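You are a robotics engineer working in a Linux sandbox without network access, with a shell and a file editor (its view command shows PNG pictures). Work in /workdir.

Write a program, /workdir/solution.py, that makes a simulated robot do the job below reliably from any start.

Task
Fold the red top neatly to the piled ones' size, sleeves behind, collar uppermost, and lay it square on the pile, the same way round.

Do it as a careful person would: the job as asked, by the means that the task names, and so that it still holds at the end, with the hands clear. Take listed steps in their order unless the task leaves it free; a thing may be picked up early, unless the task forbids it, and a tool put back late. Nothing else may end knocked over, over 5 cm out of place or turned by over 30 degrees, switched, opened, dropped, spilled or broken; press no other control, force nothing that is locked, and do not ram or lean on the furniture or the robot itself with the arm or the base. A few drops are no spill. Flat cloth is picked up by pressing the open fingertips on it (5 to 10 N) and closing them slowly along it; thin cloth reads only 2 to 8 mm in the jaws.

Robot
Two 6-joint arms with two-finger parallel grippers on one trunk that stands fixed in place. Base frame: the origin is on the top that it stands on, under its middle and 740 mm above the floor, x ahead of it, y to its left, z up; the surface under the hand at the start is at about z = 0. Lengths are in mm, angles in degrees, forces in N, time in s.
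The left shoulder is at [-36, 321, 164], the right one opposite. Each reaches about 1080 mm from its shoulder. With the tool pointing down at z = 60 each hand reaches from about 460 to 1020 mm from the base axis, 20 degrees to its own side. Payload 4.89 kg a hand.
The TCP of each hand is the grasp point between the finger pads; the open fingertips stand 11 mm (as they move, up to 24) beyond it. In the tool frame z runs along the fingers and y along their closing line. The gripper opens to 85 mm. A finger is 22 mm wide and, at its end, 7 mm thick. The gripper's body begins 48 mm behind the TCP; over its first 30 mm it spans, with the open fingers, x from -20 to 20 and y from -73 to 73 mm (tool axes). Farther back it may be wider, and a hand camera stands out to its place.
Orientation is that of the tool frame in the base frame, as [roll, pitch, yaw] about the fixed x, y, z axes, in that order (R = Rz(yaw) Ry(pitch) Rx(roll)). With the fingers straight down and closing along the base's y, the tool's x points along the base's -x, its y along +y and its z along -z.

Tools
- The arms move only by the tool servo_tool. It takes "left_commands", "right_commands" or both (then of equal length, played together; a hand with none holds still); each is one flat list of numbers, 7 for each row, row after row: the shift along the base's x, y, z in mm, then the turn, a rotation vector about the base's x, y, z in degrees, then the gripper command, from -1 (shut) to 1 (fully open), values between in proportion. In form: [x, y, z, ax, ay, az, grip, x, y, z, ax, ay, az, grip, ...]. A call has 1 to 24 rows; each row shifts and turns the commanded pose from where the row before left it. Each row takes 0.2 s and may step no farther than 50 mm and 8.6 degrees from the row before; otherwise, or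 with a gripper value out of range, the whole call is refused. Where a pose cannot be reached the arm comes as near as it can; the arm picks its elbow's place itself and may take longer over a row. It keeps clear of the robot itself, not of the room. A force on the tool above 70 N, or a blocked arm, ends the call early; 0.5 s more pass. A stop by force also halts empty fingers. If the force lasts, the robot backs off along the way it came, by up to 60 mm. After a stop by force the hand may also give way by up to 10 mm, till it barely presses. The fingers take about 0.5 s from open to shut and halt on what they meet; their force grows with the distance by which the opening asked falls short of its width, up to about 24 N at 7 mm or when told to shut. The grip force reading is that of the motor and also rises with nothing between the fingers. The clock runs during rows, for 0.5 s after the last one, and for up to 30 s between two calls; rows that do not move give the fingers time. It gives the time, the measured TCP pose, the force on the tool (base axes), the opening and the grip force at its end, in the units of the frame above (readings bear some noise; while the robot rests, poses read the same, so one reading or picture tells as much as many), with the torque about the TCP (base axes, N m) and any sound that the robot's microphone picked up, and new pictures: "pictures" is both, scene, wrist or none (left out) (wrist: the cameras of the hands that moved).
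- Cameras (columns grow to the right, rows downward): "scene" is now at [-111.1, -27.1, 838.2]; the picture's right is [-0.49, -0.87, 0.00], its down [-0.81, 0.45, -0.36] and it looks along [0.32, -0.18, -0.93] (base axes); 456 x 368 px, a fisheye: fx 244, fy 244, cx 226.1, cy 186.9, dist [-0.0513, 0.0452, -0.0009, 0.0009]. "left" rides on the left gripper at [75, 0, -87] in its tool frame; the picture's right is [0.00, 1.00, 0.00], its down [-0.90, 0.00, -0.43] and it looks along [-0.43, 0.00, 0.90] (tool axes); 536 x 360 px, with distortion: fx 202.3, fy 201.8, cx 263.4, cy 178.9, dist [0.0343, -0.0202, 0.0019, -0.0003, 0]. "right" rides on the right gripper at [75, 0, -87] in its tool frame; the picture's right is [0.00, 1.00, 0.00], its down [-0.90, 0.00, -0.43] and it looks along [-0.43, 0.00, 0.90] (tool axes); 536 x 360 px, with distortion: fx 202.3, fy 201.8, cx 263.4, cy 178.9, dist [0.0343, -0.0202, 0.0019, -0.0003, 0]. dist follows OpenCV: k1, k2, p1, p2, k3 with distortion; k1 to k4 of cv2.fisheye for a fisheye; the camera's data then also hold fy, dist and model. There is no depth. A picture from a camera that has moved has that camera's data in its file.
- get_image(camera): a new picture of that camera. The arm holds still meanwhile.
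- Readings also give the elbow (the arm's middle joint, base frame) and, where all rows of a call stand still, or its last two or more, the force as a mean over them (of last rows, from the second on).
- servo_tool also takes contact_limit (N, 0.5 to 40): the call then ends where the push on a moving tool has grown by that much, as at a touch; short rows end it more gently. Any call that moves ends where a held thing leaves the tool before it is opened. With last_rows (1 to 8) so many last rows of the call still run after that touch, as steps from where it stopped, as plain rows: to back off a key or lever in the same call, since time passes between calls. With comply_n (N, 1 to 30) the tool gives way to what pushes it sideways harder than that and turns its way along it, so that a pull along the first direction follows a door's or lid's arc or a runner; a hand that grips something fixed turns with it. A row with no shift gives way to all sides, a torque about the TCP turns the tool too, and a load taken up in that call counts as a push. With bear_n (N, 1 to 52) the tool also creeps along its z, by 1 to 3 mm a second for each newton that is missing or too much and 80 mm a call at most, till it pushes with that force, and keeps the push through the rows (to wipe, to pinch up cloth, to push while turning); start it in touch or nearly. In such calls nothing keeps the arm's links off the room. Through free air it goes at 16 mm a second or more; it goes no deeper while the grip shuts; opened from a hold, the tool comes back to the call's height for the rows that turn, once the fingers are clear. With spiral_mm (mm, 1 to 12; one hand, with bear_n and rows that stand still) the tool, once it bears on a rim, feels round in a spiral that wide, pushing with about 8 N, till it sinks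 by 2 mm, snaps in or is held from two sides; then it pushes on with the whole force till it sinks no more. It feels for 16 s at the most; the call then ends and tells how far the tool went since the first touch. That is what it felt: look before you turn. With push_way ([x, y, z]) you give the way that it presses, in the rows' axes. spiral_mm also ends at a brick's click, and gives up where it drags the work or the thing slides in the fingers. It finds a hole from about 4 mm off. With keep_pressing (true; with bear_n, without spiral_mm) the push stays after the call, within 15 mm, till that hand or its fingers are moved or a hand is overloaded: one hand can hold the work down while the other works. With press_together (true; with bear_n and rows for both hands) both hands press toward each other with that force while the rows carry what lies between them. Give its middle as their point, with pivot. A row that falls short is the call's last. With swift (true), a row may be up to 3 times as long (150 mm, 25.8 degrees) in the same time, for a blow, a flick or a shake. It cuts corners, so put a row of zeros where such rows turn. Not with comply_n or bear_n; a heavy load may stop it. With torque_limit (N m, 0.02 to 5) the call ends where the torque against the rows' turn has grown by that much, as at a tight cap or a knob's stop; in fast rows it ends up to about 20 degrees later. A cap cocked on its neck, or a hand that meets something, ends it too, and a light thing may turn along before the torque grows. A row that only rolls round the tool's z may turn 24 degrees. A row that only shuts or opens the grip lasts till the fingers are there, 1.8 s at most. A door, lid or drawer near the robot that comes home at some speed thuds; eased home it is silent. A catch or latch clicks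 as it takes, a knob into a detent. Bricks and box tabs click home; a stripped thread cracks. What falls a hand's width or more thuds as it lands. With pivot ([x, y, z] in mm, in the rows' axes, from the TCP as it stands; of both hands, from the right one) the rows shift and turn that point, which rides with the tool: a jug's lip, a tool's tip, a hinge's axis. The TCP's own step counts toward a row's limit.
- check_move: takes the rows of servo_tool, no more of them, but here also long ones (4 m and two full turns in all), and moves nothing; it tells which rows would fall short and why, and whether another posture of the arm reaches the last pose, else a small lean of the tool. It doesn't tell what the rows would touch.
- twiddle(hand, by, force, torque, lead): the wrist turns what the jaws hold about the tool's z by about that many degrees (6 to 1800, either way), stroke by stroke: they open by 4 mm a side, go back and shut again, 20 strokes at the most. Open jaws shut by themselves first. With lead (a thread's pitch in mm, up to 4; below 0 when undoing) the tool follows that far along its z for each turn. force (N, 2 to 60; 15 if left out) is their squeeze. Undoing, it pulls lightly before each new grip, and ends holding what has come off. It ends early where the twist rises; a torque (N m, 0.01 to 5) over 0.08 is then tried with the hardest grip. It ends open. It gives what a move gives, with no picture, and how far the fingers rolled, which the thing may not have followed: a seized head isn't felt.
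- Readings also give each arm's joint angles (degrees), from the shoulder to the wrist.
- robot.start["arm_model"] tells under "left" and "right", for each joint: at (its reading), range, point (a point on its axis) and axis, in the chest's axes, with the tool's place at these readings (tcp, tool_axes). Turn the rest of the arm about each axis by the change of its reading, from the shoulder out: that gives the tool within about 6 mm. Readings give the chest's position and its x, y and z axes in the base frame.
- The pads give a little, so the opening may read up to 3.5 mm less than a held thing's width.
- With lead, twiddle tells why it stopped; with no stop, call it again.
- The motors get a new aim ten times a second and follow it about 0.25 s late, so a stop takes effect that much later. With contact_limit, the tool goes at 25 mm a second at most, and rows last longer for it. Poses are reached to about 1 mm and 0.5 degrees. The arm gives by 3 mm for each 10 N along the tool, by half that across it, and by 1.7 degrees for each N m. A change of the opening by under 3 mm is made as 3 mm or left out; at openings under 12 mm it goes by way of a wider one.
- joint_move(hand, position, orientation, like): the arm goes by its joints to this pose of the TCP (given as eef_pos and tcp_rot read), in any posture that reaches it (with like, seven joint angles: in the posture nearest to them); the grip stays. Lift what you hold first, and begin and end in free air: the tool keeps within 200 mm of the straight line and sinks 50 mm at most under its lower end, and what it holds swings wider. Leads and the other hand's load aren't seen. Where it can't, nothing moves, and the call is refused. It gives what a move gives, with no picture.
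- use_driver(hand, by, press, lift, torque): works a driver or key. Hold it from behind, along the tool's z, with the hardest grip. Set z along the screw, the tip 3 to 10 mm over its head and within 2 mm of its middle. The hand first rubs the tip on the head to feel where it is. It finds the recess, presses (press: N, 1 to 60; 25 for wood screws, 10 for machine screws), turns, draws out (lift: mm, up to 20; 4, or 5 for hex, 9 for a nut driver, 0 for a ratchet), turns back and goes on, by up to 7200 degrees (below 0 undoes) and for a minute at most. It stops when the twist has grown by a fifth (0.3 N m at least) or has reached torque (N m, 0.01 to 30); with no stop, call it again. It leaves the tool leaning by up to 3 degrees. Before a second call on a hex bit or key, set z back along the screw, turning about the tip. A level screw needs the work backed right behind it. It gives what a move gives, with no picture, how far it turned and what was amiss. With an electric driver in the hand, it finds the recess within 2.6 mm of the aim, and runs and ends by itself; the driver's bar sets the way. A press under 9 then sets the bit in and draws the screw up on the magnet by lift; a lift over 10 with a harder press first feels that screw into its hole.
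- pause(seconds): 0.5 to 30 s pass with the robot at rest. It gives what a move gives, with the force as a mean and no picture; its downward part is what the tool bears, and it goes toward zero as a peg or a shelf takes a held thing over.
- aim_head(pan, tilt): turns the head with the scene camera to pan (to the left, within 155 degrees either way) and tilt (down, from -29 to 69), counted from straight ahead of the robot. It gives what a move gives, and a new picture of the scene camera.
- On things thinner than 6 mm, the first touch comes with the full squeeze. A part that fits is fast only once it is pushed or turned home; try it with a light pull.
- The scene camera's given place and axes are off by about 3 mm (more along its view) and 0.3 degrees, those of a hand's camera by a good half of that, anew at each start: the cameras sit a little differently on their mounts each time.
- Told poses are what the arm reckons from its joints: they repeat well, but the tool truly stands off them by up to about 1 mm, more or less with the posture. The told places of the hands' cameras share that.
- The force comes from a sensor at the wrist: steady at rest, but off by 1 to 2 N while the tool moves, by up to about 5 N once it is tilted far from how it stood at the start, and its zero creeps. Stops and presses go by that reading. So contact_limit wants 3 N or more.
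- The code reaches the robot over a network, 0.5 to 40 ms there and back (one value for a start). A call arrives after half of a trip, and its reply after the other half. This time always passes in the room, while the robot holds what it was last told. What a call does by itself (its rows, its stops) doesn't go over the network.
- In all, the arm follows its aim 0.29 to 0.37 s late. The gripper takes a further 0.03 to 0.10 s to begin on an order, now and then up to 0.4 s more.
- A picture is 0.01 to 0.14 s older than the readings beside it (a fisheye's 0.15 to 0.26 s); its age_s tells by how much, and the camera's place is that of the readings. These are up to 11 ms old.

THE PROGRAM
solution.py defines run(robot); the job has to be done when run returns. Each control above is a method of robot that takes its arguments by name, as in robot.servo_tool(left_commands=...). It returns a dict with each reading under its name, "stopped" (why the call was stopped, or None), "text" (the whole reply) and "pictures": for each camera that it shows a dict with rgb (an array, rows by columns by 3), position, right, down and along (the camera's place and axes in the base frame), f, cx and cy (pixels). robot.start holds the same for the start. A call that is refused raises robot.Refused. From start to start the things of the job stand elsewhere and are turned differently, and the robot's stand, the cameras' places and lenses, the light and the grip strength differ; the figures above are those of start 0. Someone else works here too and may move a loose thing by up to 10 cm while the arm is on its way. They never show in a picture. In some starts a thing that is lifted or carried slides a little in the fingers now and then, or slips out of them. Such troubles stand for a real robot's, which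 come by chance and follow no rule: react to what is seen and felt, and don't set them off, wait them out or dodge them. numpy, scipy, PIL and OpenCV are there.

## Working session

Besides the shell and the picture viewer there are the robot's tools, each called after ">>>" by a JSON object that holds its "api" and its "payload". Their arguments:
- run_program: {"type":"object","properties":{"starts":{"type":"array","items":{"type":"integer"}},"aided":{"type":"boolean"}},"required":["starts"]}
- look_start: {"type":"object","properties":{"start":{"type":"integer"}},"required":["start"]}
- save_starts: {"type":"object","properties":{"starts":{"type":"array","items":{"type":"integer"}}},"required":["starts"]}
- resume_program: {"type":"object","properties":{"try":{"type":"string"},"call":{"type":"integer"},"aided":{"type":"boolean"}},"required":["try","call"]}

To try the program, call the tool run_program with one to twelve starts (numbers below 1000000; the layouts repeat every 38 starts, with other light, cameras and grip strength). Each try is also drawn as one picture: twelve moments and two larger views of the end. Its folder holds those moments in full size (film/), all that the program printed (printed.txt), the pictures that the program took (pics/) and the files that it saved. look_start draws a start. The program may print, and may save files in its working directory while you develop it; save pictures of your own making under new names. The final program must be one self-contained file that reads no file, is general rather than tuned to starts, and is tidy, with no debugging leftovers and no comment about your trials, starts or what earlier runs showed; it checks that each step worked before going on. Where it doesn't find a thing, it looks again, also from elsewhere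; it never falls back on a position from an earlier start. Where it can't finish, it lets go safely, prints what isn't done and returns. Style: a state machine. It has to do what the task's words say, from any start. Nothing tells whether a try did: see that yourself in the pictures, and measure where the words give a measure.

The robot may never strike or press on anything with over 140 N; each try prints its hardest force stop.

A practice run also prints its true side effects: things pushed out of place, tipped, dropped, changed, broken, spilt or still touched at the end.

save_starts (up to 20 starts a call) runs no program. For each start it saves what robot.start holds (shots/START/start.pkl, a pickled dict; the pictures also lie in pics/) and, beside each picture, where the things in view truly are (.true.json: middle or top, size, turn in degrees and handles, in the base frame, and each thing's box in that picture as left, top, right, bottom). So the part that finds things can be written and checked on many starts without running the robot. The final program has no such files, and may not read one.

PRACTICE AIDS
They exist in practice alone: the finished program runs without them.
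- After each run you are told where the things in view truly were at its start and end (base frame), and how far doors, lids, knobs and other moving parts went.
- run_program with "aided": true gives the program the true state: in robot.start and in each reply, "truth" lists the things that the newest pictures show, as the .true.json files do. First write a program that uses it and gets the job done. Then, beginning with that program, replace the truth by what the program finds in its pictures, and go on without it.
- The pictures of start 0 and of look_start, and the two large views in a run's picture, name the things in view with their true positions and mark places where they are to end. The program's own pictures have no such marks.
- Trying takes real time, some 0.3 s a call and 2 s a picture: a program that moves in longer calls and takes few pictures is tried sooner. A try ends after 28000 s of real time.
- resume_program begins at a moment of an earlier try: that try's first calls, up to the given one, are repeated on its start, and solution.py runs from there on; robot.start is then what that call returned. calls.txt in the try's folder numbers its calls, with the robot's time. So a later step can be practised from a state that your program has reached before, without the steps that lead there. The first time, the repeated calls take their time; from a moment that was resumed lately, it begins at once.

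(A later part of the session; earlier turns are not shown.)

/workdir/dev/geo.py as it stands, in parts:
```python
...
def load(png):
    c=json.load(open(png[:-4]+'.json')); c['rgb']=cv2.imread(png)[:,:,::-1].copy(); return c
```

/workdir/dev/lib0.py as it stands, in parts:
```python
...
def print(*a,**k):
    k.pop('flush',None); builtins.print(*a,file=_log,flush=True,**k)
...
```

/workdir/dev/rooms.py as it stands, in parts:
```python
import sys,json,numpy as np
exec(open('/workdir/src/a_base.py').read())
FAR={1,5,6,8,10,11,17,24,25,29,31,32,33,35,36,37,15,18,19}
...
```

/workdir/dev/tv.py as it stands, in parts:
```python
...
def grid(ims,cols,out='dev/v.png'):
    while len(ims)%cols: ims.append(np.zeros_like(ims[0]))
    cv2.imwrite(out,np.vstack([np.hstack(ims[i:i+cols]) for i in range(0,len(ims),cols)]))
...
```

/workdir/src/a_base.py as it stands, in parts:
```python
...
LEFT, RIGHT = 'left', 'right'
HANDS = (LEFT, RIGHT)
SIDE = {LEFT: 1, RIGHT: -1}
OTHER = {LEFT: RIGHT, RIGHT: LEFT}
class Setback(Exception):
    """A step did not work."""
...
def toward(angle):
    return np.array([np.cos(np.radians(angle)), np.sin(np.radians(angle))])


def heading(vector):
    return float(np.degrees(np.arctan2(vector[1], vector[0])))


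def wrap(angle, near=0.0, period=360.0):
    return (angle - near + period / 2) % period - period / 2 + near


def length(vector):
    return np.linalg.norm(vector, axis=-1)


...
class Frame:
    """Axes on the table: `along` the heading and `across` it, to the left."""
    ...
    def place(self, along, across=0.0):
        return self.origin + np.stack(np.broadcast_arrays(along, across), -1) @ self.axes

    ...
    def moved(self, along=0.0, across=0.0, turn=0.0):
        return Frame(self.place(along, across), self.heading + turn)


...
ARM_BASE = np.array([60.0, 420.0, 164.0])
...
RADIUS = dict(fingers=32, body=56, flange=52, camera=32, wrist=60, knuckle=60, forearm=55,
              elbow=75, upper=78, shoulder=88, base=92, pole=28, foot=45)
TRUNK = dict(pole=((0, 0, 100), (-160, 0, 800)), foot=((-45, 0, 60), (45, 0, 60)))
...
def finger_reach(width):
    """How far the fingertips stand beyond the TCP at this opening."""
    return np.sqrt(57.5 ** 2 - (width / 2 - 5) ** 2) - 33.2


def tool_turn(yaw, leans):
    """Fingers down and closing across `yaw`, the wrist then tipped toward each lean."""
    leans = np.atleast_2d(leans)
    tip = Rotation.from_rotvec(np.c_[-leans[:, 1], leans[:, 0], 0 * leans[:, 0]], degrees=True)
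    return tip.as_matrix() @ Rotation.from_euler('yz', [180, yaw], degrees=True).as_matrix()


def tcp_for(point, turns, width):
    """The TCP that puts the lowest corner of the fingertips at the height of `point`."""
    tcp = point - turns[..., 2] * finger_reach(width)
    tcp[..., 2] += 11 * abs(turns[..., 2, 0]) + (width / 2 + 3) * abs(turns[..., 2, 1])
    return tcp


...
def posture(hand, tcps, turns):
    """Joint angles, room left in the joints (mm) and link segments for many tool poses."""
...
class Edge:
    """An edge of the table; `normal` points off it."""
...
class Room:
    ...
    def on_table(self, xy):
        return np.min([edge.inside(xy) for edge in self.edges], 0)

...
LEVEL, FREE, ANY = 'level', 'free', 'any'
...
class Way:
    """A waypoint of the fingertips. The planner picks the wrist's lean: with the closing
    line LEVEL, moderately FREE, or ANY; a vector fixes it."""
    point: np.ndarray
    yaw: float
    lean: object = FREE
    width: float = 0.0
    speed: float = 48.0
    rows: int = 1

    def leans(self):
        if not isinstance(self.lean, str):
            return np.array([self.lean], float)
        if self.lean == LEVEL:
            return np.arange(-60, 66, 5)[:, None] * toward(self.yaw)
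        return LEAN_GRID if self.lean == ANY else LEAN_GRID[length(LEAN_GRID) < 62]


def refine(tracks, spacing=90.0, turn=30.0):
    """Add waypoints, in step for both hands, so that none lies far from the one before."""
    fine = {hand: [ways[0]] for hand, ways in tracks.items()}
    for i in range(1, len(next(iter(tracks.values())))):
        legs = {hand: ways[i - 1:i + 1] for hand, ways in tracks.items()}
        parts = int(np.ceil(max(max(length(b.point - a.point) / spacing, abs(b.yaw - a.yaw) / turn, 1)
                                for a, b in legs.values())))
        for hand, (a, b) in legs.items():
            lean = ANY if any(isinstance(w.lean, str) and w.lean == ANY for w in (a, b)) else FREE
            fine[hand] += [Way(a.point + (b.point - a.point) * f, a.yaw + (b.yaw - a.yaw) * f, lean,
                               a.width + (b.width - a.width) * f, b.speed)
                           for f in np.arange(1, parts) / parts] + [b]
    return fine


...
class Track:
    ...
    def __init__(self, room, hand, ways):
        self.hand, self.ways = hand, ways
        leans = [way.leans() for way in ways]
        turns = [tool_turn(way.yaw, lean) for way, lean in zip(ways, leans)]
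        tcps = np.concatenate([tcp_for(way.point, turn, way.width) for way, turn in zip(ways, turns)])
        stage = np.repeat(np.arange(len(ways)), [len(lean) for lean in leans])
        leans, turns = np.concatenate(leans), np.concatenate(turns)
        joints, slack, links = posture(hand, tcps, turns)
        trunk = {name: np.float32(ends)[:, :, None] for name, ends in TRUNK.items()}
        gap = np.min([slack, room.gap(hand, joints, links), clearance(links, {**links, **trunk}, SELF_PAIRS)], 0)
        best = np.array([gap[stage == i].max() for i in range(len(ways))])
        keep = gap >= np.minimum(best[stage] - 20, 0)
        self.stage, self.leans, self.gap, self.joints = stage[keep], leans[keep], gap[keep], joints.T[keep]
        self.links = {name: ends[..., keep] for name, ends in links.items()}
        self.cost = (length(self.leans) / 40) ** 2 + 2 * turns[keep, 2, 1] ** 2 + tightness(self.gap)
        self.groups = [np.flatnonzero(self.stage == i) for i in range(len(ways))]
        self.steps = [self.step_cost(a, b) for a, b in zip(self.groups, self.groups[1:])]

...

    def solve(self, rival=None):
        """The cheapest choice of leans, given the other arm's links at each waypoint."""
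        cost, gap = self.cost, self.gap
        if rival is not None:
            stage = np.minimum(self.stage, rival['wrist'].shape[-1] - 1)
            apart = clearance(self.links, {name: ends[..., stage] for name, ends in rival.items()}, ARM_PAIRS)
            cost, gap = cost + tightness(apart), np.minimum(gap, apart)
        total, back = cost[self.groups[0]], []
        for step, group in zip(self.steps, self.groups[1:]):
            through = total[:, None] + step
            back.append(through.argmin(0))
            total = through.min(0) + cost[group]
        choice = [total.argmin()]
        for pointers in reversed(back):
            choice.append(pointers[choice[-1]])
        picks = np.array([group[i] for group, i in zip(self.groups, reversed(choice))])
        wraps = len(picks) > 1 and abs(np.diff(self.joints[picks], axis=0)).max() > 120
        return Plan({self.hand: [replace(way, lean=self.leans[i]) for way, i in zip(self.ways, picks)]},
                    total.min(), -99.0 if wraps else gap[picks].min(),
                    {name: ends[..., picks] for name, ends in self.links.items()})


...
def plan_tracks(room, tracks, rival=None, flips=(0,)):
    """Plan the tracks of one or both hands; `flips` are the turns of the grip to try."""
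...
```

```bash
cd /workdir && python3 - <<'E'
import re
s=open('src/a_base.py').read()
s=s.replace('''def tcp_for(point, turns, width):
    """The TCP that puts the lowest corner of the fingertips at the height of `point`."""
    tcp = point - turns[..., 2] * finger_reach(width)
''','''def tcp_for(point, turns, width, standoff=0.0):
    """The TCP that puts the lowest corner of the fingertips at the height of `point`."""
    tcp = point - turns[..., 2] * (finger_reach(width) + standoff)
''')
s=s.replace('''    line LEVEL, moderately FREE, or ANY; a vector fixes it."""''','''    line LEVEL, moderately FREE, or ANY; a vector fixes it. With a standoff the fingers
    point at the place from that far away. No rows: a point passed on the way."""''')
s=s.replace('''    rows: int = 1

    def leans''','''    rows: int = 1
    standoff: float = 0.0

    def pose(self):
        turn = tool_turn(self.yaw, self.lean)[0]
        return tcp_for(self.point, turn, self.width, self.standoff), turn

    def raised(self, height, **changes):
        return replace(self, point=self.point + [0, 0, height], **changes)

    def leans''')
s=s.replace('''a.width + (b.width - a.width) * f, b.speed)''','''a.width + (b.width - a.width) * f, b.speed, 0)''')
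s=s.replace('''tcps = np.concatenate([tcp_for(way.point, turn, way.width) for way, turn in zip(ways, turns)])''','''tcps = np.concatenate([tcp_for(way.point, turn, way.width, way.standoff)
                               for way, turn in zip(ways, turns)])''')
s=s.replace('''    def solve(self, rival=None):''','''    def solve(self, rival=None):''')
open('src/a_base.py','w').write(s)
E
cat > src/b_arms.py <<'E'


# ---------------------------------------------------------------- moving the hands

OPEN, FAST = 85.0, 120.0
TRAVEL_HEIGHT = 115.0
HOLDS = 0.6  # a wider opening of shut fingers means that they hold cloth


def way_of(tcp, turn, width):
    """The waypoint that stands for a tool pose."""
    back = -turn[:, 2]
    lean = np.degrees(np.arccos(np.clip(back[2], -1, 1))) * toward(heading(back))
    upright = tool_turn(0, lean)[0].T @ turn
    return Way(tcp - tcp_for(np.zeros(3), turn, width), -heading(upright[:, 0]), lean, width)


def blend(ways, times, time):
    """The tool pose and opening at a moment of a planned path."""
    point, yaw, lean, width = (np.array([np.interp(time, times, column) for column in np.atleast_2d(values.T)])
                               for values in (np.array([getattr(way, name) for way in ways], float)
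                                              for name in ('point', 'yaw', 'lean', 'width')))
    return (*Way(point, yaw[0], lean, width[0]).pose(), width[0])


def step_between(one, two):
    return np.r_[two[0] - one[0], Rotation.from_matrix(two[1] @ one[1].T).as_rotvec(degrees=True)]


def rows_needed(step, speed):
    return max(length(step[:3]) / speed, length(step[3:]) / (8.4 * max(1, speed / 48)))


def sample(paths):
    """Rows of servo_tool along the planned paths of one or both hands."""
    lead = next(iter(paths.values()))
    poses = {hand: [way.pose() for way in ways] for hand, ways in paths.items()}
    times = np.cumsum([0] + [max(rows_needed(step_between(*p[i - 1:i + 1]), lead[i].speed) + 1e-6
                                 for p in poses.values()) for i in range(1, len(lead))])
    stops = [0] + [i for i in range(1, len(lead)) if lead[i].rows or i == len(lead) - 1]
    rows = {hand: [] for hand in paths}
    for start, end in zip(stops, stops[1:]):
        for count in itertools.count(max(lead[end].rows, int(np.ceil(times[end] - times[start] - 0.15)), 1)):
            part = {}
            for hand, ways in paths.items():
                marks = [blend(ways, times, t) for t in np.linspace(times[start], times[end], count + 1)]
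                part[hand] = [np.r_[step_between(a, b), b[2] / 42.5 - 1] for a, b in zip(marks, marks[1:])]
            if all(rows_needed(row[:6], 146) <= 1 for new in part.values() for row in new):
                break
        for hand in paths:
            rows[hand] += part[hand]
    return rows


class Arms:
    """Plans and plays moves, and keeps the commanded poses and the newest readings."""

    def __init__(self, robot, room):
        self.robot, self.room = robot, room
        self.reading, self.pictures = robot.start, {}
        self.here, self.holding = {}, set()
        for hand in HANDS:
            self.settle(hand, min(self.opening(hand), OPEN))

    def opening(self, hand):
        return self.reading[hand + '_width']

    def measured(self, hand):
        return (np.array(self.reading[hand + '_eef_pos'], float),
                Rotation.from_euler('xyz', self.reading[hand + '_tcp_rot'], degrees=True).as_matrix())

    def settle(self, hand, width):
        """Go on from where the hand really is."""
        way = way_of(*self.measured(hand), width)
        self.here[hand] = replace(way, yaw=wrap(way.yaw, self.here.get(hand, way).yaw))

    def links(self, hand):
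        tcp, turn = self.here[hand].pose()
        return posture(hand, tcp[None], turn[None])[2]

    def rival(self, hands):
        return self.links(OTHER[next(iter(hands))]) if len(hands) == 1 else None

    def plan(self, tracks, flips=(0,)):
        return plan_tracks(self.room, refine(tracks), self.rival(tracks), flips)

    def plan_on(self, tracks):
        """Plan from where the hands are."""
        return self.plan({hand: [self.here[hand], *ways] for hand, ways in tracks.items()})

    def play(self, paths, pictures=None, **options):
        """Move through waypoints with fixed leans. Tells why the move was stopped, if it was."""
        rows = sample({hand: [self.here[hand], *ways] for hand, ways in paths.items()})
        count = len(next(iter(rows.values())))
        for first in range(0, count, 24):
            call = {hand + '_commands': np.ravel(part[first:first + 24]).tolist() for hand, part in rows.items()}
            if any(rows_needed(row[:6], 48) > 1.01 for part in rows.values() for row in part[first:first + 24]):
                call['swift'] = True
            if pictures and first + 24 >= count:
                call['pictures'] = pictures
            self.reading = self.robot.servo_tool(**call, **options)
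            self.pictures = self.reading.get('pictures') or {}
            if self.reading['stopped']:
                break
        for hand, ways in paths.items():
            self.here[hand] = replace(ways[-1], rows=1)
            astray = length(self.measured(hand)[0] - ways[-1].pose()[0])
            if self.reading['stopped'] or astray > 15:
                note('ASTRAY', hand, round(astray), ways[-1])  #D
                self.settle(hand, ways[-1].width)
        if any(self.opening(hand) < HOLDS for hand in self.holding):
            raise Setback('the cloth slipped out of the fingers')
        return self.reading['stopped']

    def run(self, paths, pictures=None):
        stopped = self.play(paths, pictures)
        if stopped:
            raise Setback(f'a move was stopped: {stopped}')

    def follow(self, plan, pictures=None):
        note('  plan', round(plan.cost), round(plan.gap))  #D
        self.run({hand: ways[1:] for hand, ways in plan.ways.items()}, pictures)

    def carry(self, tracks, pictures=None):
        self.follow(self.plan_on(tracks), pictures)

    def routes(self, hand, goal, detour):
        """Ways to a goal through free air: up, across and down, turning either way round."""
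        start = self.here[hand]
        rise, arrive = (way.raised(max(TRAVEL_HEIGHT - way.point[2], 0), lean=ANY, width=goal.width,
                                   speed=FAST, rows=0) for way in (start, goal))
        arrive = arrive if arrive.point[2] > goal.point[2] else replace(arrive, lean=goal.lean)
        rise = rise if rise.point[2] > start.point[2] else replace(rise, lean=start.lean, width=start.width)
        near = wrap(goal.yaw, start.yaw)
        for yaw in (near, near - np.copysign(360, near - start.yaw)):
            middle = (rise.point + arrive.point) / 2 if detour is None else detour * [1, SIDE[hand], 1]
            yield [replace(rise, width=start.width),
                   Way(middle, (start.yaw + yaw) / 2, ANY, goal.width, FAST, 0),
                   replace(arrive, yaw=yaw), replace(goal, yaw=yaw, speed=FAST, rows=1)]

    def route(self, goals):
        best = None
        for detour in (None, np.array([480.0, 260.0, 330.0])):
            tracks = {}
            for hand, goal in goals.items():
                options = []
                for ways in self.routes(hand, goal, detour):
                    plan = plan_tracks(self.room, refine({hand: [self.here[hand], *ways]}))
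                    options.append((plan.cost, ways))
                    if plan.gap > 0:
                        break
                tracks[hand] = min(options, key=lambda option: option[0])[1]
            plan = self.plan_on(tracks)
            best = plan if best is None or plan.cost < best.cost else best
            if best.sound:
                break
        return best

    def travel(self, goals, pictures=None):
        """Bring empty hands to their goals, one after the other if they would meet."""
        plan = self.route(goals)
        if plan.sound or len(goals) == 1:
            return self.follow(plan, pictures)
        for hand in sorted(goals, key=lambda h: self.route({h: goals[h]}).cost):
            self.follow(self.route({hand: goals[hand]}), pictures)

    def rest(self, hand):
        return Way(np.array([450.0, 470.0 * SIDE[hand], 330.0]), 0.0, (0.0, 0.0), self.here[hand].width)

    def park(self, hands=HANDS, pictures=None):
        self.travel({hand: self.rest(hand) for hand in hands}, pictures)

    def view(self, hand, point, distance, yaw, flips=(0, 180)):
        """A pose from which the hand's camera has a point in the middle of its free view."""
        goal = Way(point, yaw, FREE, OPEN, standoff=distance - 100)
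        way = plan_tracks(self.room, {hand: [goal]}, self.links(OTHER[hand]), flips).ways[hand][0]
        return way_of(*way.pose(), OPEN)

    def pinch(self, grips):
        """Set the open fingertips on the cloth at the planned grips and shut them."""
        idle = {hand: self.rest(hand) for hand in HANDS if hand not in grips and hand not in self.holding}
        self.travel({**idle, **{hand: way.raised(45) for hand, way in grips.items()}})
        grips = {hand: replace(way, yaw=self.here[hand].yaw, speed=48, rows=1) for hand, way in grips.items()}
        self.run({hand: [way.raised(10), way, way, replace(way, width=0)] for hand, way in grips.items()})
        self.holding |= {hand for hand in grips if self.opening(hand) >= HOLDS}
        if not self.holding >= set(grips):
            raise Setback('a pinch caught no cloth')

    def release(self, hands, width=24.0, height=70.0, pictures=None):
        """Open a little and draw the fingers out upward."""
        self.holding -= set(hands)
        opened = {hand: replace(self.here[hand], width=width, speed=48) for hand in hands}
        self.run({hand: [way.raised(0.5), way.raised(0.5), way.raised(height)] for hand, way in opened.items()},
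                 pictures)

    def look(self, camera):
        if camera not in self.pictures:
            self.pictures = {**self.pictures, **self.robot.get_image(camera=camera)['pictures']}
        return self.pictures[camera]

    def aim_head(self, pan, tilt):
        self.pictures = self.robot.aim_head(pan=pan, tilt=tilt)['pictures']
E
cat > src/c_see.py <<'E'


# ---------------------------------------------------------------- seeing

FINGER_ROW = 0.56  # below this share of a hand camera's picture the fingers are in the way


def project(camera, points):
    """Pixel columns and rows of points; far off the picture for those out of view."""
    ray = np.asarray(points, float) - camera['position']
    x, y, z = (ray @ np.asarray(camera[axis]) for axis in ('right', 'down', 'along'))
    k = camera['dist']
    if camera['model'] == 'fisheye':
        radius = np.hypot(x, y) + 1e-9
        angle = np.arctan2(radius, z)
        scale = angle * np.polyval([*k[3::-1], 1], angle ** 2) / radius
        u, v, visible = x * scale, y * scale, angle < 1.3
    else:
        x, y = x / np.maximum(z, 1), y / np.maximum(z, 1)
        r2 = np.minimum(x * x + y * y, 9)
        scale = np.polyval([k[4], k[1], k[0], 1], r2)
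        u = x * scale + 2 * k[2] * x * y + k[3] * (r2 + 2 * x * x)
        v = y * scale + k[2] * (r2 + 2 * y * y) + 2 * k[3] * x * y
        visible = (z > 1) & (r2 < 3.3)
    return (np.where(visible, camera['cx'] + camera['f'] * u, -1e3).astype(np.float32),
            np.where(visible, camera['cy'] + camera['fy'] * v, -1e3).astype(np.float32))


def open_view(arms, name):
    """The pixels of a camera that the robot does not hide."""
    camera = arms.look(name)
    clear = np.ones(camera['rgb'].shape[:2], np.uint8)
    if name != 'scene':
        clear[int(FINGER_ROW * len(clear)):] = 0
    links = [(part, ends[..., 0]) for hand in HANDS if hand != name for part, ends in arms.links(hand).items()]
    for part, ends in links + [(part, np.array(ends)) for part, ends in TRUNK.items()]:
        points = np.linspace(*ends, 14)
        for u, v, distance in zip(*project(camera, points), length(points - camera['position'])):
            if u > -900 and distance > 200:
                cv2.circle(clear, (int(u), int(v)), int(0.9 * RADIUS[part] * camera['f'] / distance), 0, -1)
    return clear


def tints(rgb):
    """Redness and blueness as log ratios to green, and the log of green."""
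    red, green, blue = np.log(np.moveaxis(np.maximum(rgb, 0).astype(np.float32), -1, 0) + 4)
    return np.stack([red - green, blue - green, green], -1)


def table_tint(arms, name, clear):
    """The tints of the bare table in a camera's newest picture."""
    camera = arms.look(name)
    xy = np.mgrid[-100:900:12, -500:500:12].reshape(2, -1).T
    xy = xy[arms.room.on_table(xy) > 20] if arms.room.edges else xy[length(xy - [150, 0]) < 260]
    u, v = (np.round(c).astype(int) for c in project(camera, np.c_[xy, np.zeros(len(xy))]))
    inside = (u >= 0) & (v >= 0) & (u < clear.shape[1]) & (v < clear.shape[0])
    u, v = u[inside], v[inside]
    samples = tints(camera['rgb'][v, u][clear[v, u] > 0])
    grey = samples[(abs(samples[:, 0] + 0.06) < 0.2) & (abs(samples[:, 1]) < 0.17)]
    return np.median(grey, 0) if len(grey) > 10 else np.array([-0.06, 0.0, 4.6])


class Sheet:
    """A camera's newest picture as seen from straight above, on a grid in a frame.

    Rows run along the frame and columns across it; tints are relative to the table."""

    def __init__(self, arms, name, frame, along, across, step, height=0.0):
        self.frame, self.step = frame, step
        self.along, self.across = np.arange(*along, step), np.arange(*across, step)
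        self.xy = frame.place(self.along[:, None], self.across)
        camera, clear = arms.look(name), open_view(arms, name)
        pixels = project(camera, np.dstack([self.xy, np.full(self.xy.shape[:2], height)]))
        self.seen = cv2.remap(clear, *pixels, cv2.INTER_NEAREST) > 0
        self.rgb = cv2.remap(camera['rgb'].astype(np.float32), *pixels, cv2.INTER_CUBIC)
        self.tint = tints(self.rgb) - table_tint(arms, name, clear)
        self.on_table = arms.room.on_table(self.xy) > 0 if arms.room.edges else self.seen

    def filled_from(self, other):
        """Take what this view does not show from another view on the same grid."""
        self.tint = np.where(self.seen[..., None], self.tint, other.tint)
        self.rgb = np.where(self.seen[..., None], self.rgb, other.rgb)  #D
        self.seen = self.seen | other.seen
        return self

    def smooth(self, sigma):
        return np.moveaxis(cv2.GaussianBlur(self.tint, (0, 0), max(sigma / self.step, 0.5)), -1, 0)

    def red(self):
        redness, blueness, _ = self.smooth(1.2)
        return self.largest((redness > 0.42) & (blueness > -0.22) & self.seen & self.on_table, 5)

    def blue(self):
        redness, blueness, _ = self.smooth(1.5)
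        return self.largest((blueness > 0.16) & (redness < -0.05) & (redness > -0.6) & self.seen & self.on_table, 9)

    def disc(self, diameter):
        size = 2 * int(diameter / self.step / 2) + 1
        return cv2.getStructuringElement(cv2.MORPH_ELLIPSE, (size, size))

    def largest(self, mask, speck):
        mask = cv2.morphologyEx(mask.astype(np.uint8), cv2.MORPH_CLOSE, self.disc(speck))
        labels, count = ndimage.label(cv2.morphologyEx(mask, cv2.MORPH_OPEN, self.disc(speck)))
        if not count:
            return labels > 0
        return ndimage.binary_fill_holes(labels == np.bincount(labels.flat)[1:].argmax() + 1)

    def area(self, mask):
        return mask.sum() * self.step ** 2

    def outline(self, mask):
        """The border of a region as points one step apart, anticlockwise seen from above."""
        contour = max(cv2.findContours(mask.astype(np.uint8), cv2.RETR_EXTERNAL, cv2.CHAIN_APPROX_NONE)[0], key=len)
        points = ndimage.gaussian_filter1d(self.xy[contour[:, 0, 1], contour[:, 0, 0]], 1.0, axis=0, mode='wrap')
        points = np.r_[points, points[:1]]
        run = np.r_[0, np.cumsum(length(np.diff(points, axis=0)))]
        return np.column_stack([np.interp(np.arange(0, run[-1], self.step), run, c) for c in points.T])


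BASE = Frame(np.zeros(2), 0.0)


def overview(arms, height=0.0):
    return Sheet(arms, 'scene', BASE, (-400, 1000), (-900, 700), 4, height)


def find_edges(sheet):
    """The table's edges, from the wooden rim around its top."""
    redness, blueness, brightness = sheet.smooth(2)
    wood = (redness > 0.14) & (redness < 0.7) & (blueness < -0.13) & sheet.seen
    bare = (abs(redness) < 0.13) & (abs(blueness) < 0.11) & sheet.seen
    rows, columns = np.nonzero(wood & ~cv2.morphologyEx(wood.astype(np.uint8), cv2.MORPH_OPEN, sheet.disc(38)).astype(bool))

    def shifted(image, shift):
        i, j = np.round(shift / sheet.step).astype(int)
        return image[np.clip(rows + i, 0, image.shape[0] - 1), np.clip(columns + j, 0, image.shape[1] - 1)]

    def rim(angle):
        normal = toward(angle)
        offsets = sheet.xy[rows, columns] @ normal
        votes = shifted(bare, -24 * normal) & shifted(bare, -60 * normal) & (offsets > 10)
        counts = ndimage.uniform_filter1d(np.bincount((offsets[votes] / 4).astype(int), minlength=4) * 3.0, 3)
        return counts.max(), 4 * counts.argmax() + 2, votes & (abs(offsets - 4 * counts.argmax()) < 14)

    first = max(np.arange(0, 360, 0.5), key=lambda angle: rim(angle)[0])
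    edges = []
    for angle in first + np.arange(0, 360, 90):
        count, offset, votes = rim(angle)
        if count > 60:
            beyond = [shifted(image, 70 * toward(angle))[votes] for image in (brightness, blueness)]
            window = np.median(beyond[0]) > 0.25 and np.median(beyond[1]) > 0.02
            edges.append(Edge(toward(angle), offset - 4.0, bool(window)))
    return edges


def find_pan_limits(sheet):
    """How far each shoulder may swing inward before it meets the brush stand's spindle."""
    redness, blueness, _ = sheet.smooth(3)
    plate = sheet.largest((redness < -0.45) & (abs(blueness) < 0.2) & sheet.seen & sheet.on_table, 12)
    limits = dict.fromkeys(HANDS, 150.0)
    if sheet.area(plate) > 3000:
        spindle = np.array(cv2.minAreaRect(sheet.xy[plate].astype(np.float32))[0])
        note('spindle', spindle, sheet.area(plate))  #D
        for hand in HANDS:
            away = spindle * [1, SIDE[hand]] - ARM_BASE[:2]
            if length(away) < 228 and away[0] < 0:
                limits[hand] = heading(-away[::-1]) - 17.5
    return limits


def fit_rectangle(sheet, mask, near):
    """Frame, length and width of the rectangle that fits a region, headed within 45 degrees of `near`."""
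    border = sheet.outline(mask)
    rough = cv2.minAreaRect(border.astype(np.float32))
    frame = Frame(np.array(rough[0]), wrap(rough[2], near, 90))
    for _ in range(2):
        local = frame.local(border)
        half, sides, slopes = abs(local).max(0), [], []
        for axis, sign in itertools.product((0, 1), (-1, 1)):
            on = (sign * local[:, axis] > 0.4 * half[axis]) & (abs(local[:, 1 - axis]) < 0.7 * half[1 - axis])
            if on.sum() < 5:
                return frame, 2 * half[0], 2 * half[1]
            sides.append(np.median(local[on, axis]))
            slopes.append(np.polyfit(local[on, 1 - axis], local[on, axis], 1)[0] * (2 * axis - 1))
        frame = frame.moved((sides[0] + sides[1]) / 2, (sides[2] + sides[3]) / 2, np.degrees(np.median(slopes)))
    return frame, sides[1] - sides[0] + sheet.step, sides[3] - sides[2] + sheet.step


def hanging_length(arms, hand):
    """How far the cloth hangs below a hand; None if its end does not show against the table."""
    top = arms.here[hand].point
    camera = arms.look('scene')
    sheet = overview(arms)
    points = sheet.xy[sheet.red()] - camera['position'][:2]
    below = top[:2] - camera['position'][:2]
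    share = points @ below / np.maximum(length(points), 1) ** 2
    on_line = length(points * share[:, None] - below) < 80
    if on_line.sum() < 25:
        return None
    return top[2] - camera['position'][2] * (1 - min(np.sort(share[on_line])[-5], 1))


def find_tip(sheet, mask, away):
    """Where to pinch the end of the cloth that lies farthest from `away`, its heading, and the end."""
    points = sheet.xy[mask]
    end = points[length(points - away).argmax()]
    near, farther = (points[length(points - end) < reach].mean(0) for reach in (48, 110))
    return near, heading(farther - near), end


def find_corners(sheet, mask, leg=36.0):
    """The outward corners of a region's border, with its directions before and after each."""
    border = sheet.outline(mask)
    count = int(leg / sheet.step)
    before, after = border - np.roll(border, count, 0), np.roll(border, -count, 0) - border
    turn = wrap(np.degrees(np.arctan2(after[:, 1], after[:, 0]) - np.arctan2(before[:, 1], before[:, 0])))
    peaks = np.flatnonzero((turn == ndimage.maximum_filter1d(turn, count, mode='wrap')) & (turn > 32))
    return border, peaks, turn


def find_hem(sheet, mask):
    """The hem as a frame in its middle that heads into the cloth, its width, and how ill it fits."""
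    border, peaks, turn = find_corners(sheet, mask)
    best = None
    for i, j in itertools.permutations(peaks, 2):
        width = length(border[j] - border[i])
        run = (j - i) % len(border)
        if not 0.68 * HEM_WIDTH < width < 1.1 * HEM_WIDTH or run * sheet.step > 1.35 * width:
            continue
        frame = Frame((border[i] + border[j]) / 2, heading(border[j] - border[i]) + 90)
        edge = frame.local(np.roll(border, -i, 0)[:run])
        misfit = (((width - HEM_WIDTH) / 18) ** 2 + np.mean(edge[:, 0] ** 2) / 150
                  + ((turn[i] - 82) / 28) ** 2 + ((turn[j] - 82) / 28) ** 2)
        if best is None or misfit < best[2]:
            best = frame, width, misfit
    return best
E
cat > dev/t5.py <<'E'
import sys,time,pickle,json
def note(*a): print(*a,end=' ')
for f in 'a_base b_arms c_see'.split(): exec(open(f'/workdir/src/{f}.py').read())
np.set_printoptions(precision=0,suppress=True,linewidth=200)
class Rb: pass
for s in range(38):
    rb=Rb(); rb.start=pickle.load(open(f'shots/{s}/start.pkl','rb')); th={t['name']:t for t in json.load(open(f'shots/{s}/pics/000_scene.true.json'))['things']}
    room=Room(); A=Arms(rb,room); A.pictures=rb.start['pictures']; t=time.time()
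    assert abs(A.here[LEFT].pose()[1]-A.measured(LEFT)[1]).max()<1e-6
    print(s,end=' '); room.edges=find_edges(overview(A)); print([(round(heading(e.normal)),round(e.offset),'W'*e.walled) for e in room.edges],end=' ')
    print(round(find_pan_limits(overview(A,15))[LEFT]),end=' ')
    sh=overview(A,45); f,l,w=fit_rectangle(sh,sh.blue(),th['folded blue thermal top']['yaw']); print(f.origin-th['folded blue thermal top']['centre'][:2],round(f.heading-th['folded blue thermal top']['yaw']),round(l),round(w),end=' ')
    sh=overview(A,20); print(sh.xy[sh.red()].mean(0)-th['red thermal top']['centre'][:2],'%.1f'%(time.time()-t))
E
python3 dev/t5.py
```

```text
0 [(180, 30, ''), (0, 794, ''), (90, 474, '')] 150 [2. 8.] -3 190 193 [11. -0.] 0.2
1 [(44, 438, ''), (-136, 382, 'W'), (-45, 802, '')] spindle [-71. 273.] 9920 24 [-8.  5.] -3 189 198 [-5.  3.] 0.2
2 [(44, 438, ''), (-136, 378, 'W'), (-45, 758, '')] spindle [-101.  307.] 9136 37 [-5.  1.] -3 190 200 [-2.  3.] 0.2
3 [(45, 386, ''), (-135, 434, 'W'), (-45, 718, '')] spindle [-175.  305.] 10224 150 [-5. -3.] -2 191 200 [-3.  2.] 0.2
4 [(45, 386, ''), (-135, 430, ''), (-45, 522, '')] spindle [-312.  446.] 10320 150 [ 2. -8.] -2 191 201 [ 1. -2.] 0.2
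5 [(44, 438, ''), (-45, 774, '')] spindle [-79. 293.] 3936 30 [ 5. -2.] -2 194 194 [2. 0.] 0.2
6 [(44, 442, ''), (-136, 378, ''), (-45, 810, '')] spindle [-69. 273.] 10240 24 [-1.  6.] -2 192 194 [-1.  5.] 0.2
7 [(46, 430, ''), (-135, 390, 'W'), (-44, 770, '')] spindle [-106.  298.] 10768 36 [ 2. -5.] -3 194 199 [-1. -5.] 0.2
8 [(44, 438, ''), (-136, 382, 'W'), (-45, 810, '')] spindle [-71. 269.] 9696 23 [-8.  3.] -3 192 198 [-4.  2.] 0.2
9 [(45, 446, ''), (-135, 378, 'W'), (-45, 782, '')] spindle [-96. 306.] 10768 36 [12. -7.] -3 195 202 [ 9. -2.] 0.2
10 [(45, 386, ''), (-135, 434, 'W'), (-45, 810, '')] spindle [-107.  235.] 9968 150 [-6.  2.] -3 193 193 [-6. -0.] 0.2
11 [(44, 438, ''), (-136, 374, ''), (-45, 762, '')] spindle [-104.  304.] 9168 37 [-2.  0.] -3 197 198 [-0.  3.] 0.2
12 [(45, 446, ''), (-135, 378, 'W'), (-45, 774, '')] spindle [-95. 303.] 9728 35 [ 4. -3.] -2 191 200 [6. 0.] 0.2
13 [(44, 446, ''), (-136, 382, 'W'), (-45, 762, '')] spindle [-107.  313.] 10416 40 [-3.  1.] -3 192 200 [-3.  9.] 0.2
14 [(44, 394, ''), (-136, 430, 'W'), (-45, 766, '')] spindle [-142.  278.] 10112 150 [2. 0.] -3 193 199 [1. 3.] 0.2
15 [(45, 386, ''), (-135, 34, ''), (-45, 822, '')] spindle [-101.  233.] 10000 150 [ 2. -0.] -3 194 199 [1. 2.] 0.2
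16 [(44, 442, ''), (-136, 382, 'W'), (-45, 766, '')] spindle [-103.  307.] 10176 38 [ 2. -1.] -3 194 199 [1. 0.] 0.2
17 [(46, 434, ''), (-135, 386, ''), (-44, 758, '')] spindle [-111.  307.] 10416 39 [-5.  7.] -2 192 193 [-7.  6.] 0.2
18 [(46, 434, ''), (-134, 390, 'W'), (-44, 766, '')] spindle [-72. 284.] 4368 27 [-1.  8.] -2 194 194 [-9.  8.] 0.2
19 [(44, 438, ''), (-136, 386, 'W'), (-45, 810, '')] spindle [-71. 270.] 9696 24 [-4. -2.] -2 191 200 [-2. -1.] 0.2
20 [(45, 446, ''), (-135, 378, 'W'), (-45, 770, '')] spindle [-104.  312.] 10480 39 [-1.  7.] -3 189 201 [ 0. 10.] 0.2
21 [(180, 26, ''), (0, 790, 'W'), (90, 470, 'W')] 150 [1. 5.] -2 189 192 [10.  0.] 0.2
22 [(45, 446, ''), (-135, 386, 'W'), (-45, 774, '')] spindle [-101.  303.] 10624 36 [ 7. -2.] -3 193 199 [4. 1.] 0.2
23 [(46, 438, ''), (-135, 378, 'W'), (-44, 762, '')] spindle [-103.  307.] 9904 38 [-4.  5.] -3 189 199 [-3.  5.] 0.2
24 [(44, 438, ''), (-45, 810, '')] spindle [-74. 270.] 8528 24 [-4.  4.] -2 193 195 [-5.  3.] 0.2
25 [(44, 434, ''), (-136, 386, 'W'), (-45, 810, '')] spindle [-69. 269.] 9952 23 [-8. -1.] -3 193 197 [-4.  1.] 0.2
26 [(46, 434, ''), (-135, 386, 'W'), (-44, 766, '')] spindle [-107.  302.] 9808 37 [-5. -1.] -2 189 200 [-2.  0.] 0.2
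27 [(44, 438, ''), (-45, 762, '')] spindle [-104.  308.] 10752 38 [-7. -1.] -3 190 199 [-2.  3.] 0.2
28 [(45, 386, ''), (-135, 434, ''), (-45, 714, '')] spindle [-180.  310.] 12960 150 [-1.  2.] -2 194 197 [-5.  7.] 0.2
29 [(45, 386, ''), (-135, 438, 'W'), (-45, 838, '')] spindle [-103.  231.] 9872 150 [ 8. -8.] -3 197 201 [ 3. -6.] 0.2
30 [(45, 446, ''), (-135, 378, 'W'), (-45, 766, '')] spindle [-104.  308.] 10384 38 [1. 0.] -2 190 199 [2. 3.] 0.2
31 [(44, 438, ''), (-136, 382, 'W'), (-45, 762, '')] spindle [-105.  303.] 10400 37 [-2. -2.] -3 191 199 [-1.  0.] 0.2
32 [(45, 446, ''), (-135, 370, 'W'), (-45, 774, '')] spindle [-92. 310.] 9584 37 [11.  3.] -4 195 196 [10.  4.] 0.2
33 [(46, 390, ''), (-135, 434, ''), (-44, 830, '')] spindle [-99. 231.] 10144 150 [ 9. -6.] -3 196 199 [ 5. -1.] 0.2
34 [(45, 446, ''), (-135, 378, 'W'), (-45, 774, '')] spindle [-102.  304.] 10272 37 [ 1. -3.] -3 189 201 [3. 2.] 0.2
35 [(45, 446, ''), (-135, 378, 'W'), (-45, 822, '')] spindle [-38. 246.] 4192 12 [10.  1.] -3 195 195 [6. 1.] 0.2
36 [(45, 386, ''), (-135, 442, 'W'), (-45, 822, '')] spindle [-102.  234.] 9872 150 [ 5. -3.] -2 195 195 [ 1. -1.] 0.2
37 [(45, 386, ''), (-135, 426, 'W'), (-45, 818, '')] spindle [-105.  237.] 10160 150 [-7.  3.] -2 189 199 [-3.  6.] 0.2
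```

```bash
cd /workdir && cat dev/e3.py | cut -c1-250; echo ----; cat dev/e5.py | cut -c1-250; echo ----; cat dev/e6.py | cut -c1-250; grep -h pinch runs/007_start21/log.txt runs/008_start0/log.txt runs/011_start21/log.txt | cut -c1-200
```

```text
def run(robot):
    b=Bot(robot); s=start_no(); print(os.getcwd())
    try: print('variant',variant())
    except Exception as e: print(e)
    if s==21:
        b.go(dict(right=((520,-150,200),down(90,25,-90),45),left=((540,250,200),down(-90,25,90),45)))
        pinch(b,{L:((547,124),down(-90+15,25,90)),R_:((519,-64),down(90-18,25,-90))})
        c=np.array([450,-20,0.]); n=ax(90)
        def H(c,z,half,tw,pit=0):
            P=Rot.from_rotvec(np.radians(pit)*ax(90))
            return dict(left=(c+n*half+Z*z,P*down(-90+tw,25,90),None),right=(c-n*half+Z*z,P*down(90-tw,25,-90),None))
        b.go(H(c+[130,30,0],250,95,0),H(c,500,95,0),dict(n=2),tag='lift')
        b.go(H(c,500,95,90),tag='90')
        b.go(H(c,500,92,135),tag='135')
        b.go(H(c,500,88,175),tag='175')
        b.go(H(c+[-80,0,0],440,88,175),dict(n=2),{**H(c+[300,0,0],40,88,175,35),'step':30},tag='land')
        b.go(dict(left=(b.p[L]+Z*.5,None,22),right=(b.p[R_]+Z*.5,None,22),n=3),{h:(b.p[h]-b.R[h].apply([0,0,80]),None,22) for h in (L,R_)},tag='let go')
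        b.go(dict(left=((500,400,350),down(0),85),right=((600,-30,320),down(0),85)),tag='look')
    if s==0:
        b.go(dict(right=((600,-250,200),down(60,25,-90),45),left=((600,250,200),down(-60,25,90),45)))
        pinch(b,{L:((686,178),down(-90+36,25,90)),R_:((667,-212),down(90-33,25,-90))})
        c=np.array([450,-20,0.]); n=ax(90)
        def H(c,z,half,tw,pit=0):
            P=Rot.from_rotvec(np.radians(pit)*ax(90))
            return dict(left=(c+n*half+Z*z,P*down(-90+tw,25,90),None),right=(c-n*half+Z*z,P*down(90-tw,25,-90),None))
        b.go(H(c+[200,0,0],250,180,20),H(c,500,175,0),dict(n=2),tag='lift')
        b.go(H(c,500,185,0),tag='wide')
        b.go(H(c+[-60,-20,0],390,180,0),dict(n=2),{**H(c+[270,-20,0],35,180,0,35),'step':30},tag='land')
        b.go(dict(left=(b.p[L]+Z*.5,None,22),right=(b.p[R_]+Z*.5,None,22),n=3),{h:(b.p[h]-b.R[h].apply([0,0,80]),None,22) for h in (L,R_)},tag='let go')
        b.go(dict(left=((500,400,350),down(0),85),right=((600,-30,320),down(0),85)),tag='look')
----
def run(robot):
    b=Bot(robot)
    for h,x,y0,y1,w,s in ((R_,520,-186,15,40,1),(L,530,85,-85,30,-1)):
        qpinch(b,{h:((x,y0),down(0))},w)
        arc=[]
        for a in (35,70,110,145,170):
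            t=(1-np.cos(np.radians(a)))/2; R=down(0,25*t,90*s)
            arc.append({h:(tcp((x,y0+(y1-y0)*t),R,0,12*t+75*np.sin(np.radians(a))),R,0),'step':35})
        b.go(*arc,tag='turn')
        b.go({h:(b.p[h]+[0,3*s,0],None,25)},{h:(b.p[h]+[0,25*s,70],None,25)},tag='let go',pictures=None)
        if h==R_: b.go({h:((520,-40,300),down(0),85)},tag='look'); b.go({h:((500,-350,300),down(0),85)},pictures=None)
    b.go(dict(left=((500,400,350),down(0),85),right=((520,-40,320),down(0),85)),tag='look')
----
def run(robot):
    b=Bot(robot)
    def RR(pit):
        P=Rot.from_rotvec(np.radians(pit)*ax(90)); return {L:P*down(-90,25,90),R_:P*down(90,25,-90)}
    Y={L:22,R_:-103}; X={L:718,R_:730}
    b.go(dict(left=((600,130,200),RR(0)[L],45),right=((600,-180,200),RR(0)[R_],45)),pictures=None)
    qpinch(b,{h:((X[h],Y[h]),RR(0)[h]) for h in Y},45,dz=1.5)
    Y={L:26,R_:-107}
    arc=[]
    for t,z,p in ((.08,50,0),(.3,130,-5),(.55,155,-15),(.85,85,-28),(1,28,-35)):
        arc.append({h:(tcp((X[h]-t*372,Y[h]),RR(p)[h],0,z),RR(p)[h],0) for h in Y}|{'step':35})
    b.go(*arc,tag='half')
    b.go({h:(b.p[h]+[-2,0,0],None,25) for h in Y},{h:(b.p[h]+[-40,0,50],None,25) for h in Y},tag='let go',pictures=None)
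    b.go(dict(left=((400,300,300),RR(0)[L],85),right=((440,-45,260),down(0),85)),tag='look')
    b.go(dict(left=((330,130,150),RR(-10)[L],60),right=((330,-180,150),RR(-10)[R_],60)),pictures=None)
    Y={L:18,R_:-100}
    qpinch(b,{h:((366,Y[h]),RR(-10)[h]) for h in Y},64,dz=0.5)
    def H(x,z,p): return {h:(tcp((x,Y[h]-20),RR(p)[h],0,z),RR(p)[h],0) for h in Y}|{'step':35}
    b.go(H(420,120,-10),H(470,260,0),dict(n=1),tag='lift')
    b.go(H(440,200,0),H(380,165,-10),H(215,12,-35),tag='lay')
    b.go({h:(b.p[h]+[-2,0,0],None,40) for h in Y},{h:(b.p[h]+[-30,0,60],None,40) for h in Y},tag='let go',pictures=None)
    b.go(dict(left=((400,300,300),RR(0)[L],85),right=((310,-60,260),down(0),85)),tag='look')
#3 pinch real 104 t=74.5 ([546.3, 134.0, 30.3], [-0.7, -0.2, 0.2], 2.9, 'j1', 5.8) ([519.8, -72.9, 29.1], [0.7, 0.8, 1.5], 2.5, 'j1', 13.1) ['hardest press of base, trunk or arm so far: 46 N']
#3 pinch real 201 t=67.8 ([685.9, 187.6, 28.0], [-0.1, -0.4, 2.1], 2.2, 'j1', -0.4) ([667.2, -222.6, 29.7], [0.8, 1.1, 0.3], 3.2, 'j1', -3.6) []
#2 pinch real 15 t=124.2 ([719.2, 32.0, 29.0], [-0.9, -1.0, 2.7], 4.3, 'j1', 12.7) ([730.6, -112.4, 30.3], [-0.8, 1.4, 4.1], 4.0, 'j1', 6.0) ['hardest press of base, trunk or arm so far: 46 N']
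#7 pinch real 134 t=139.8 ([362.5, 27.5, 30.5], [-0.5, -0.1, 5.8], 7.9, 'j1', 27.4) ([363.3, -109.2, 30.0], [-0.3, 0.0, 10.5], 5.8, 'j1', 14.6) ['hardest press of base, trunk or arm so far: 46 N']
```

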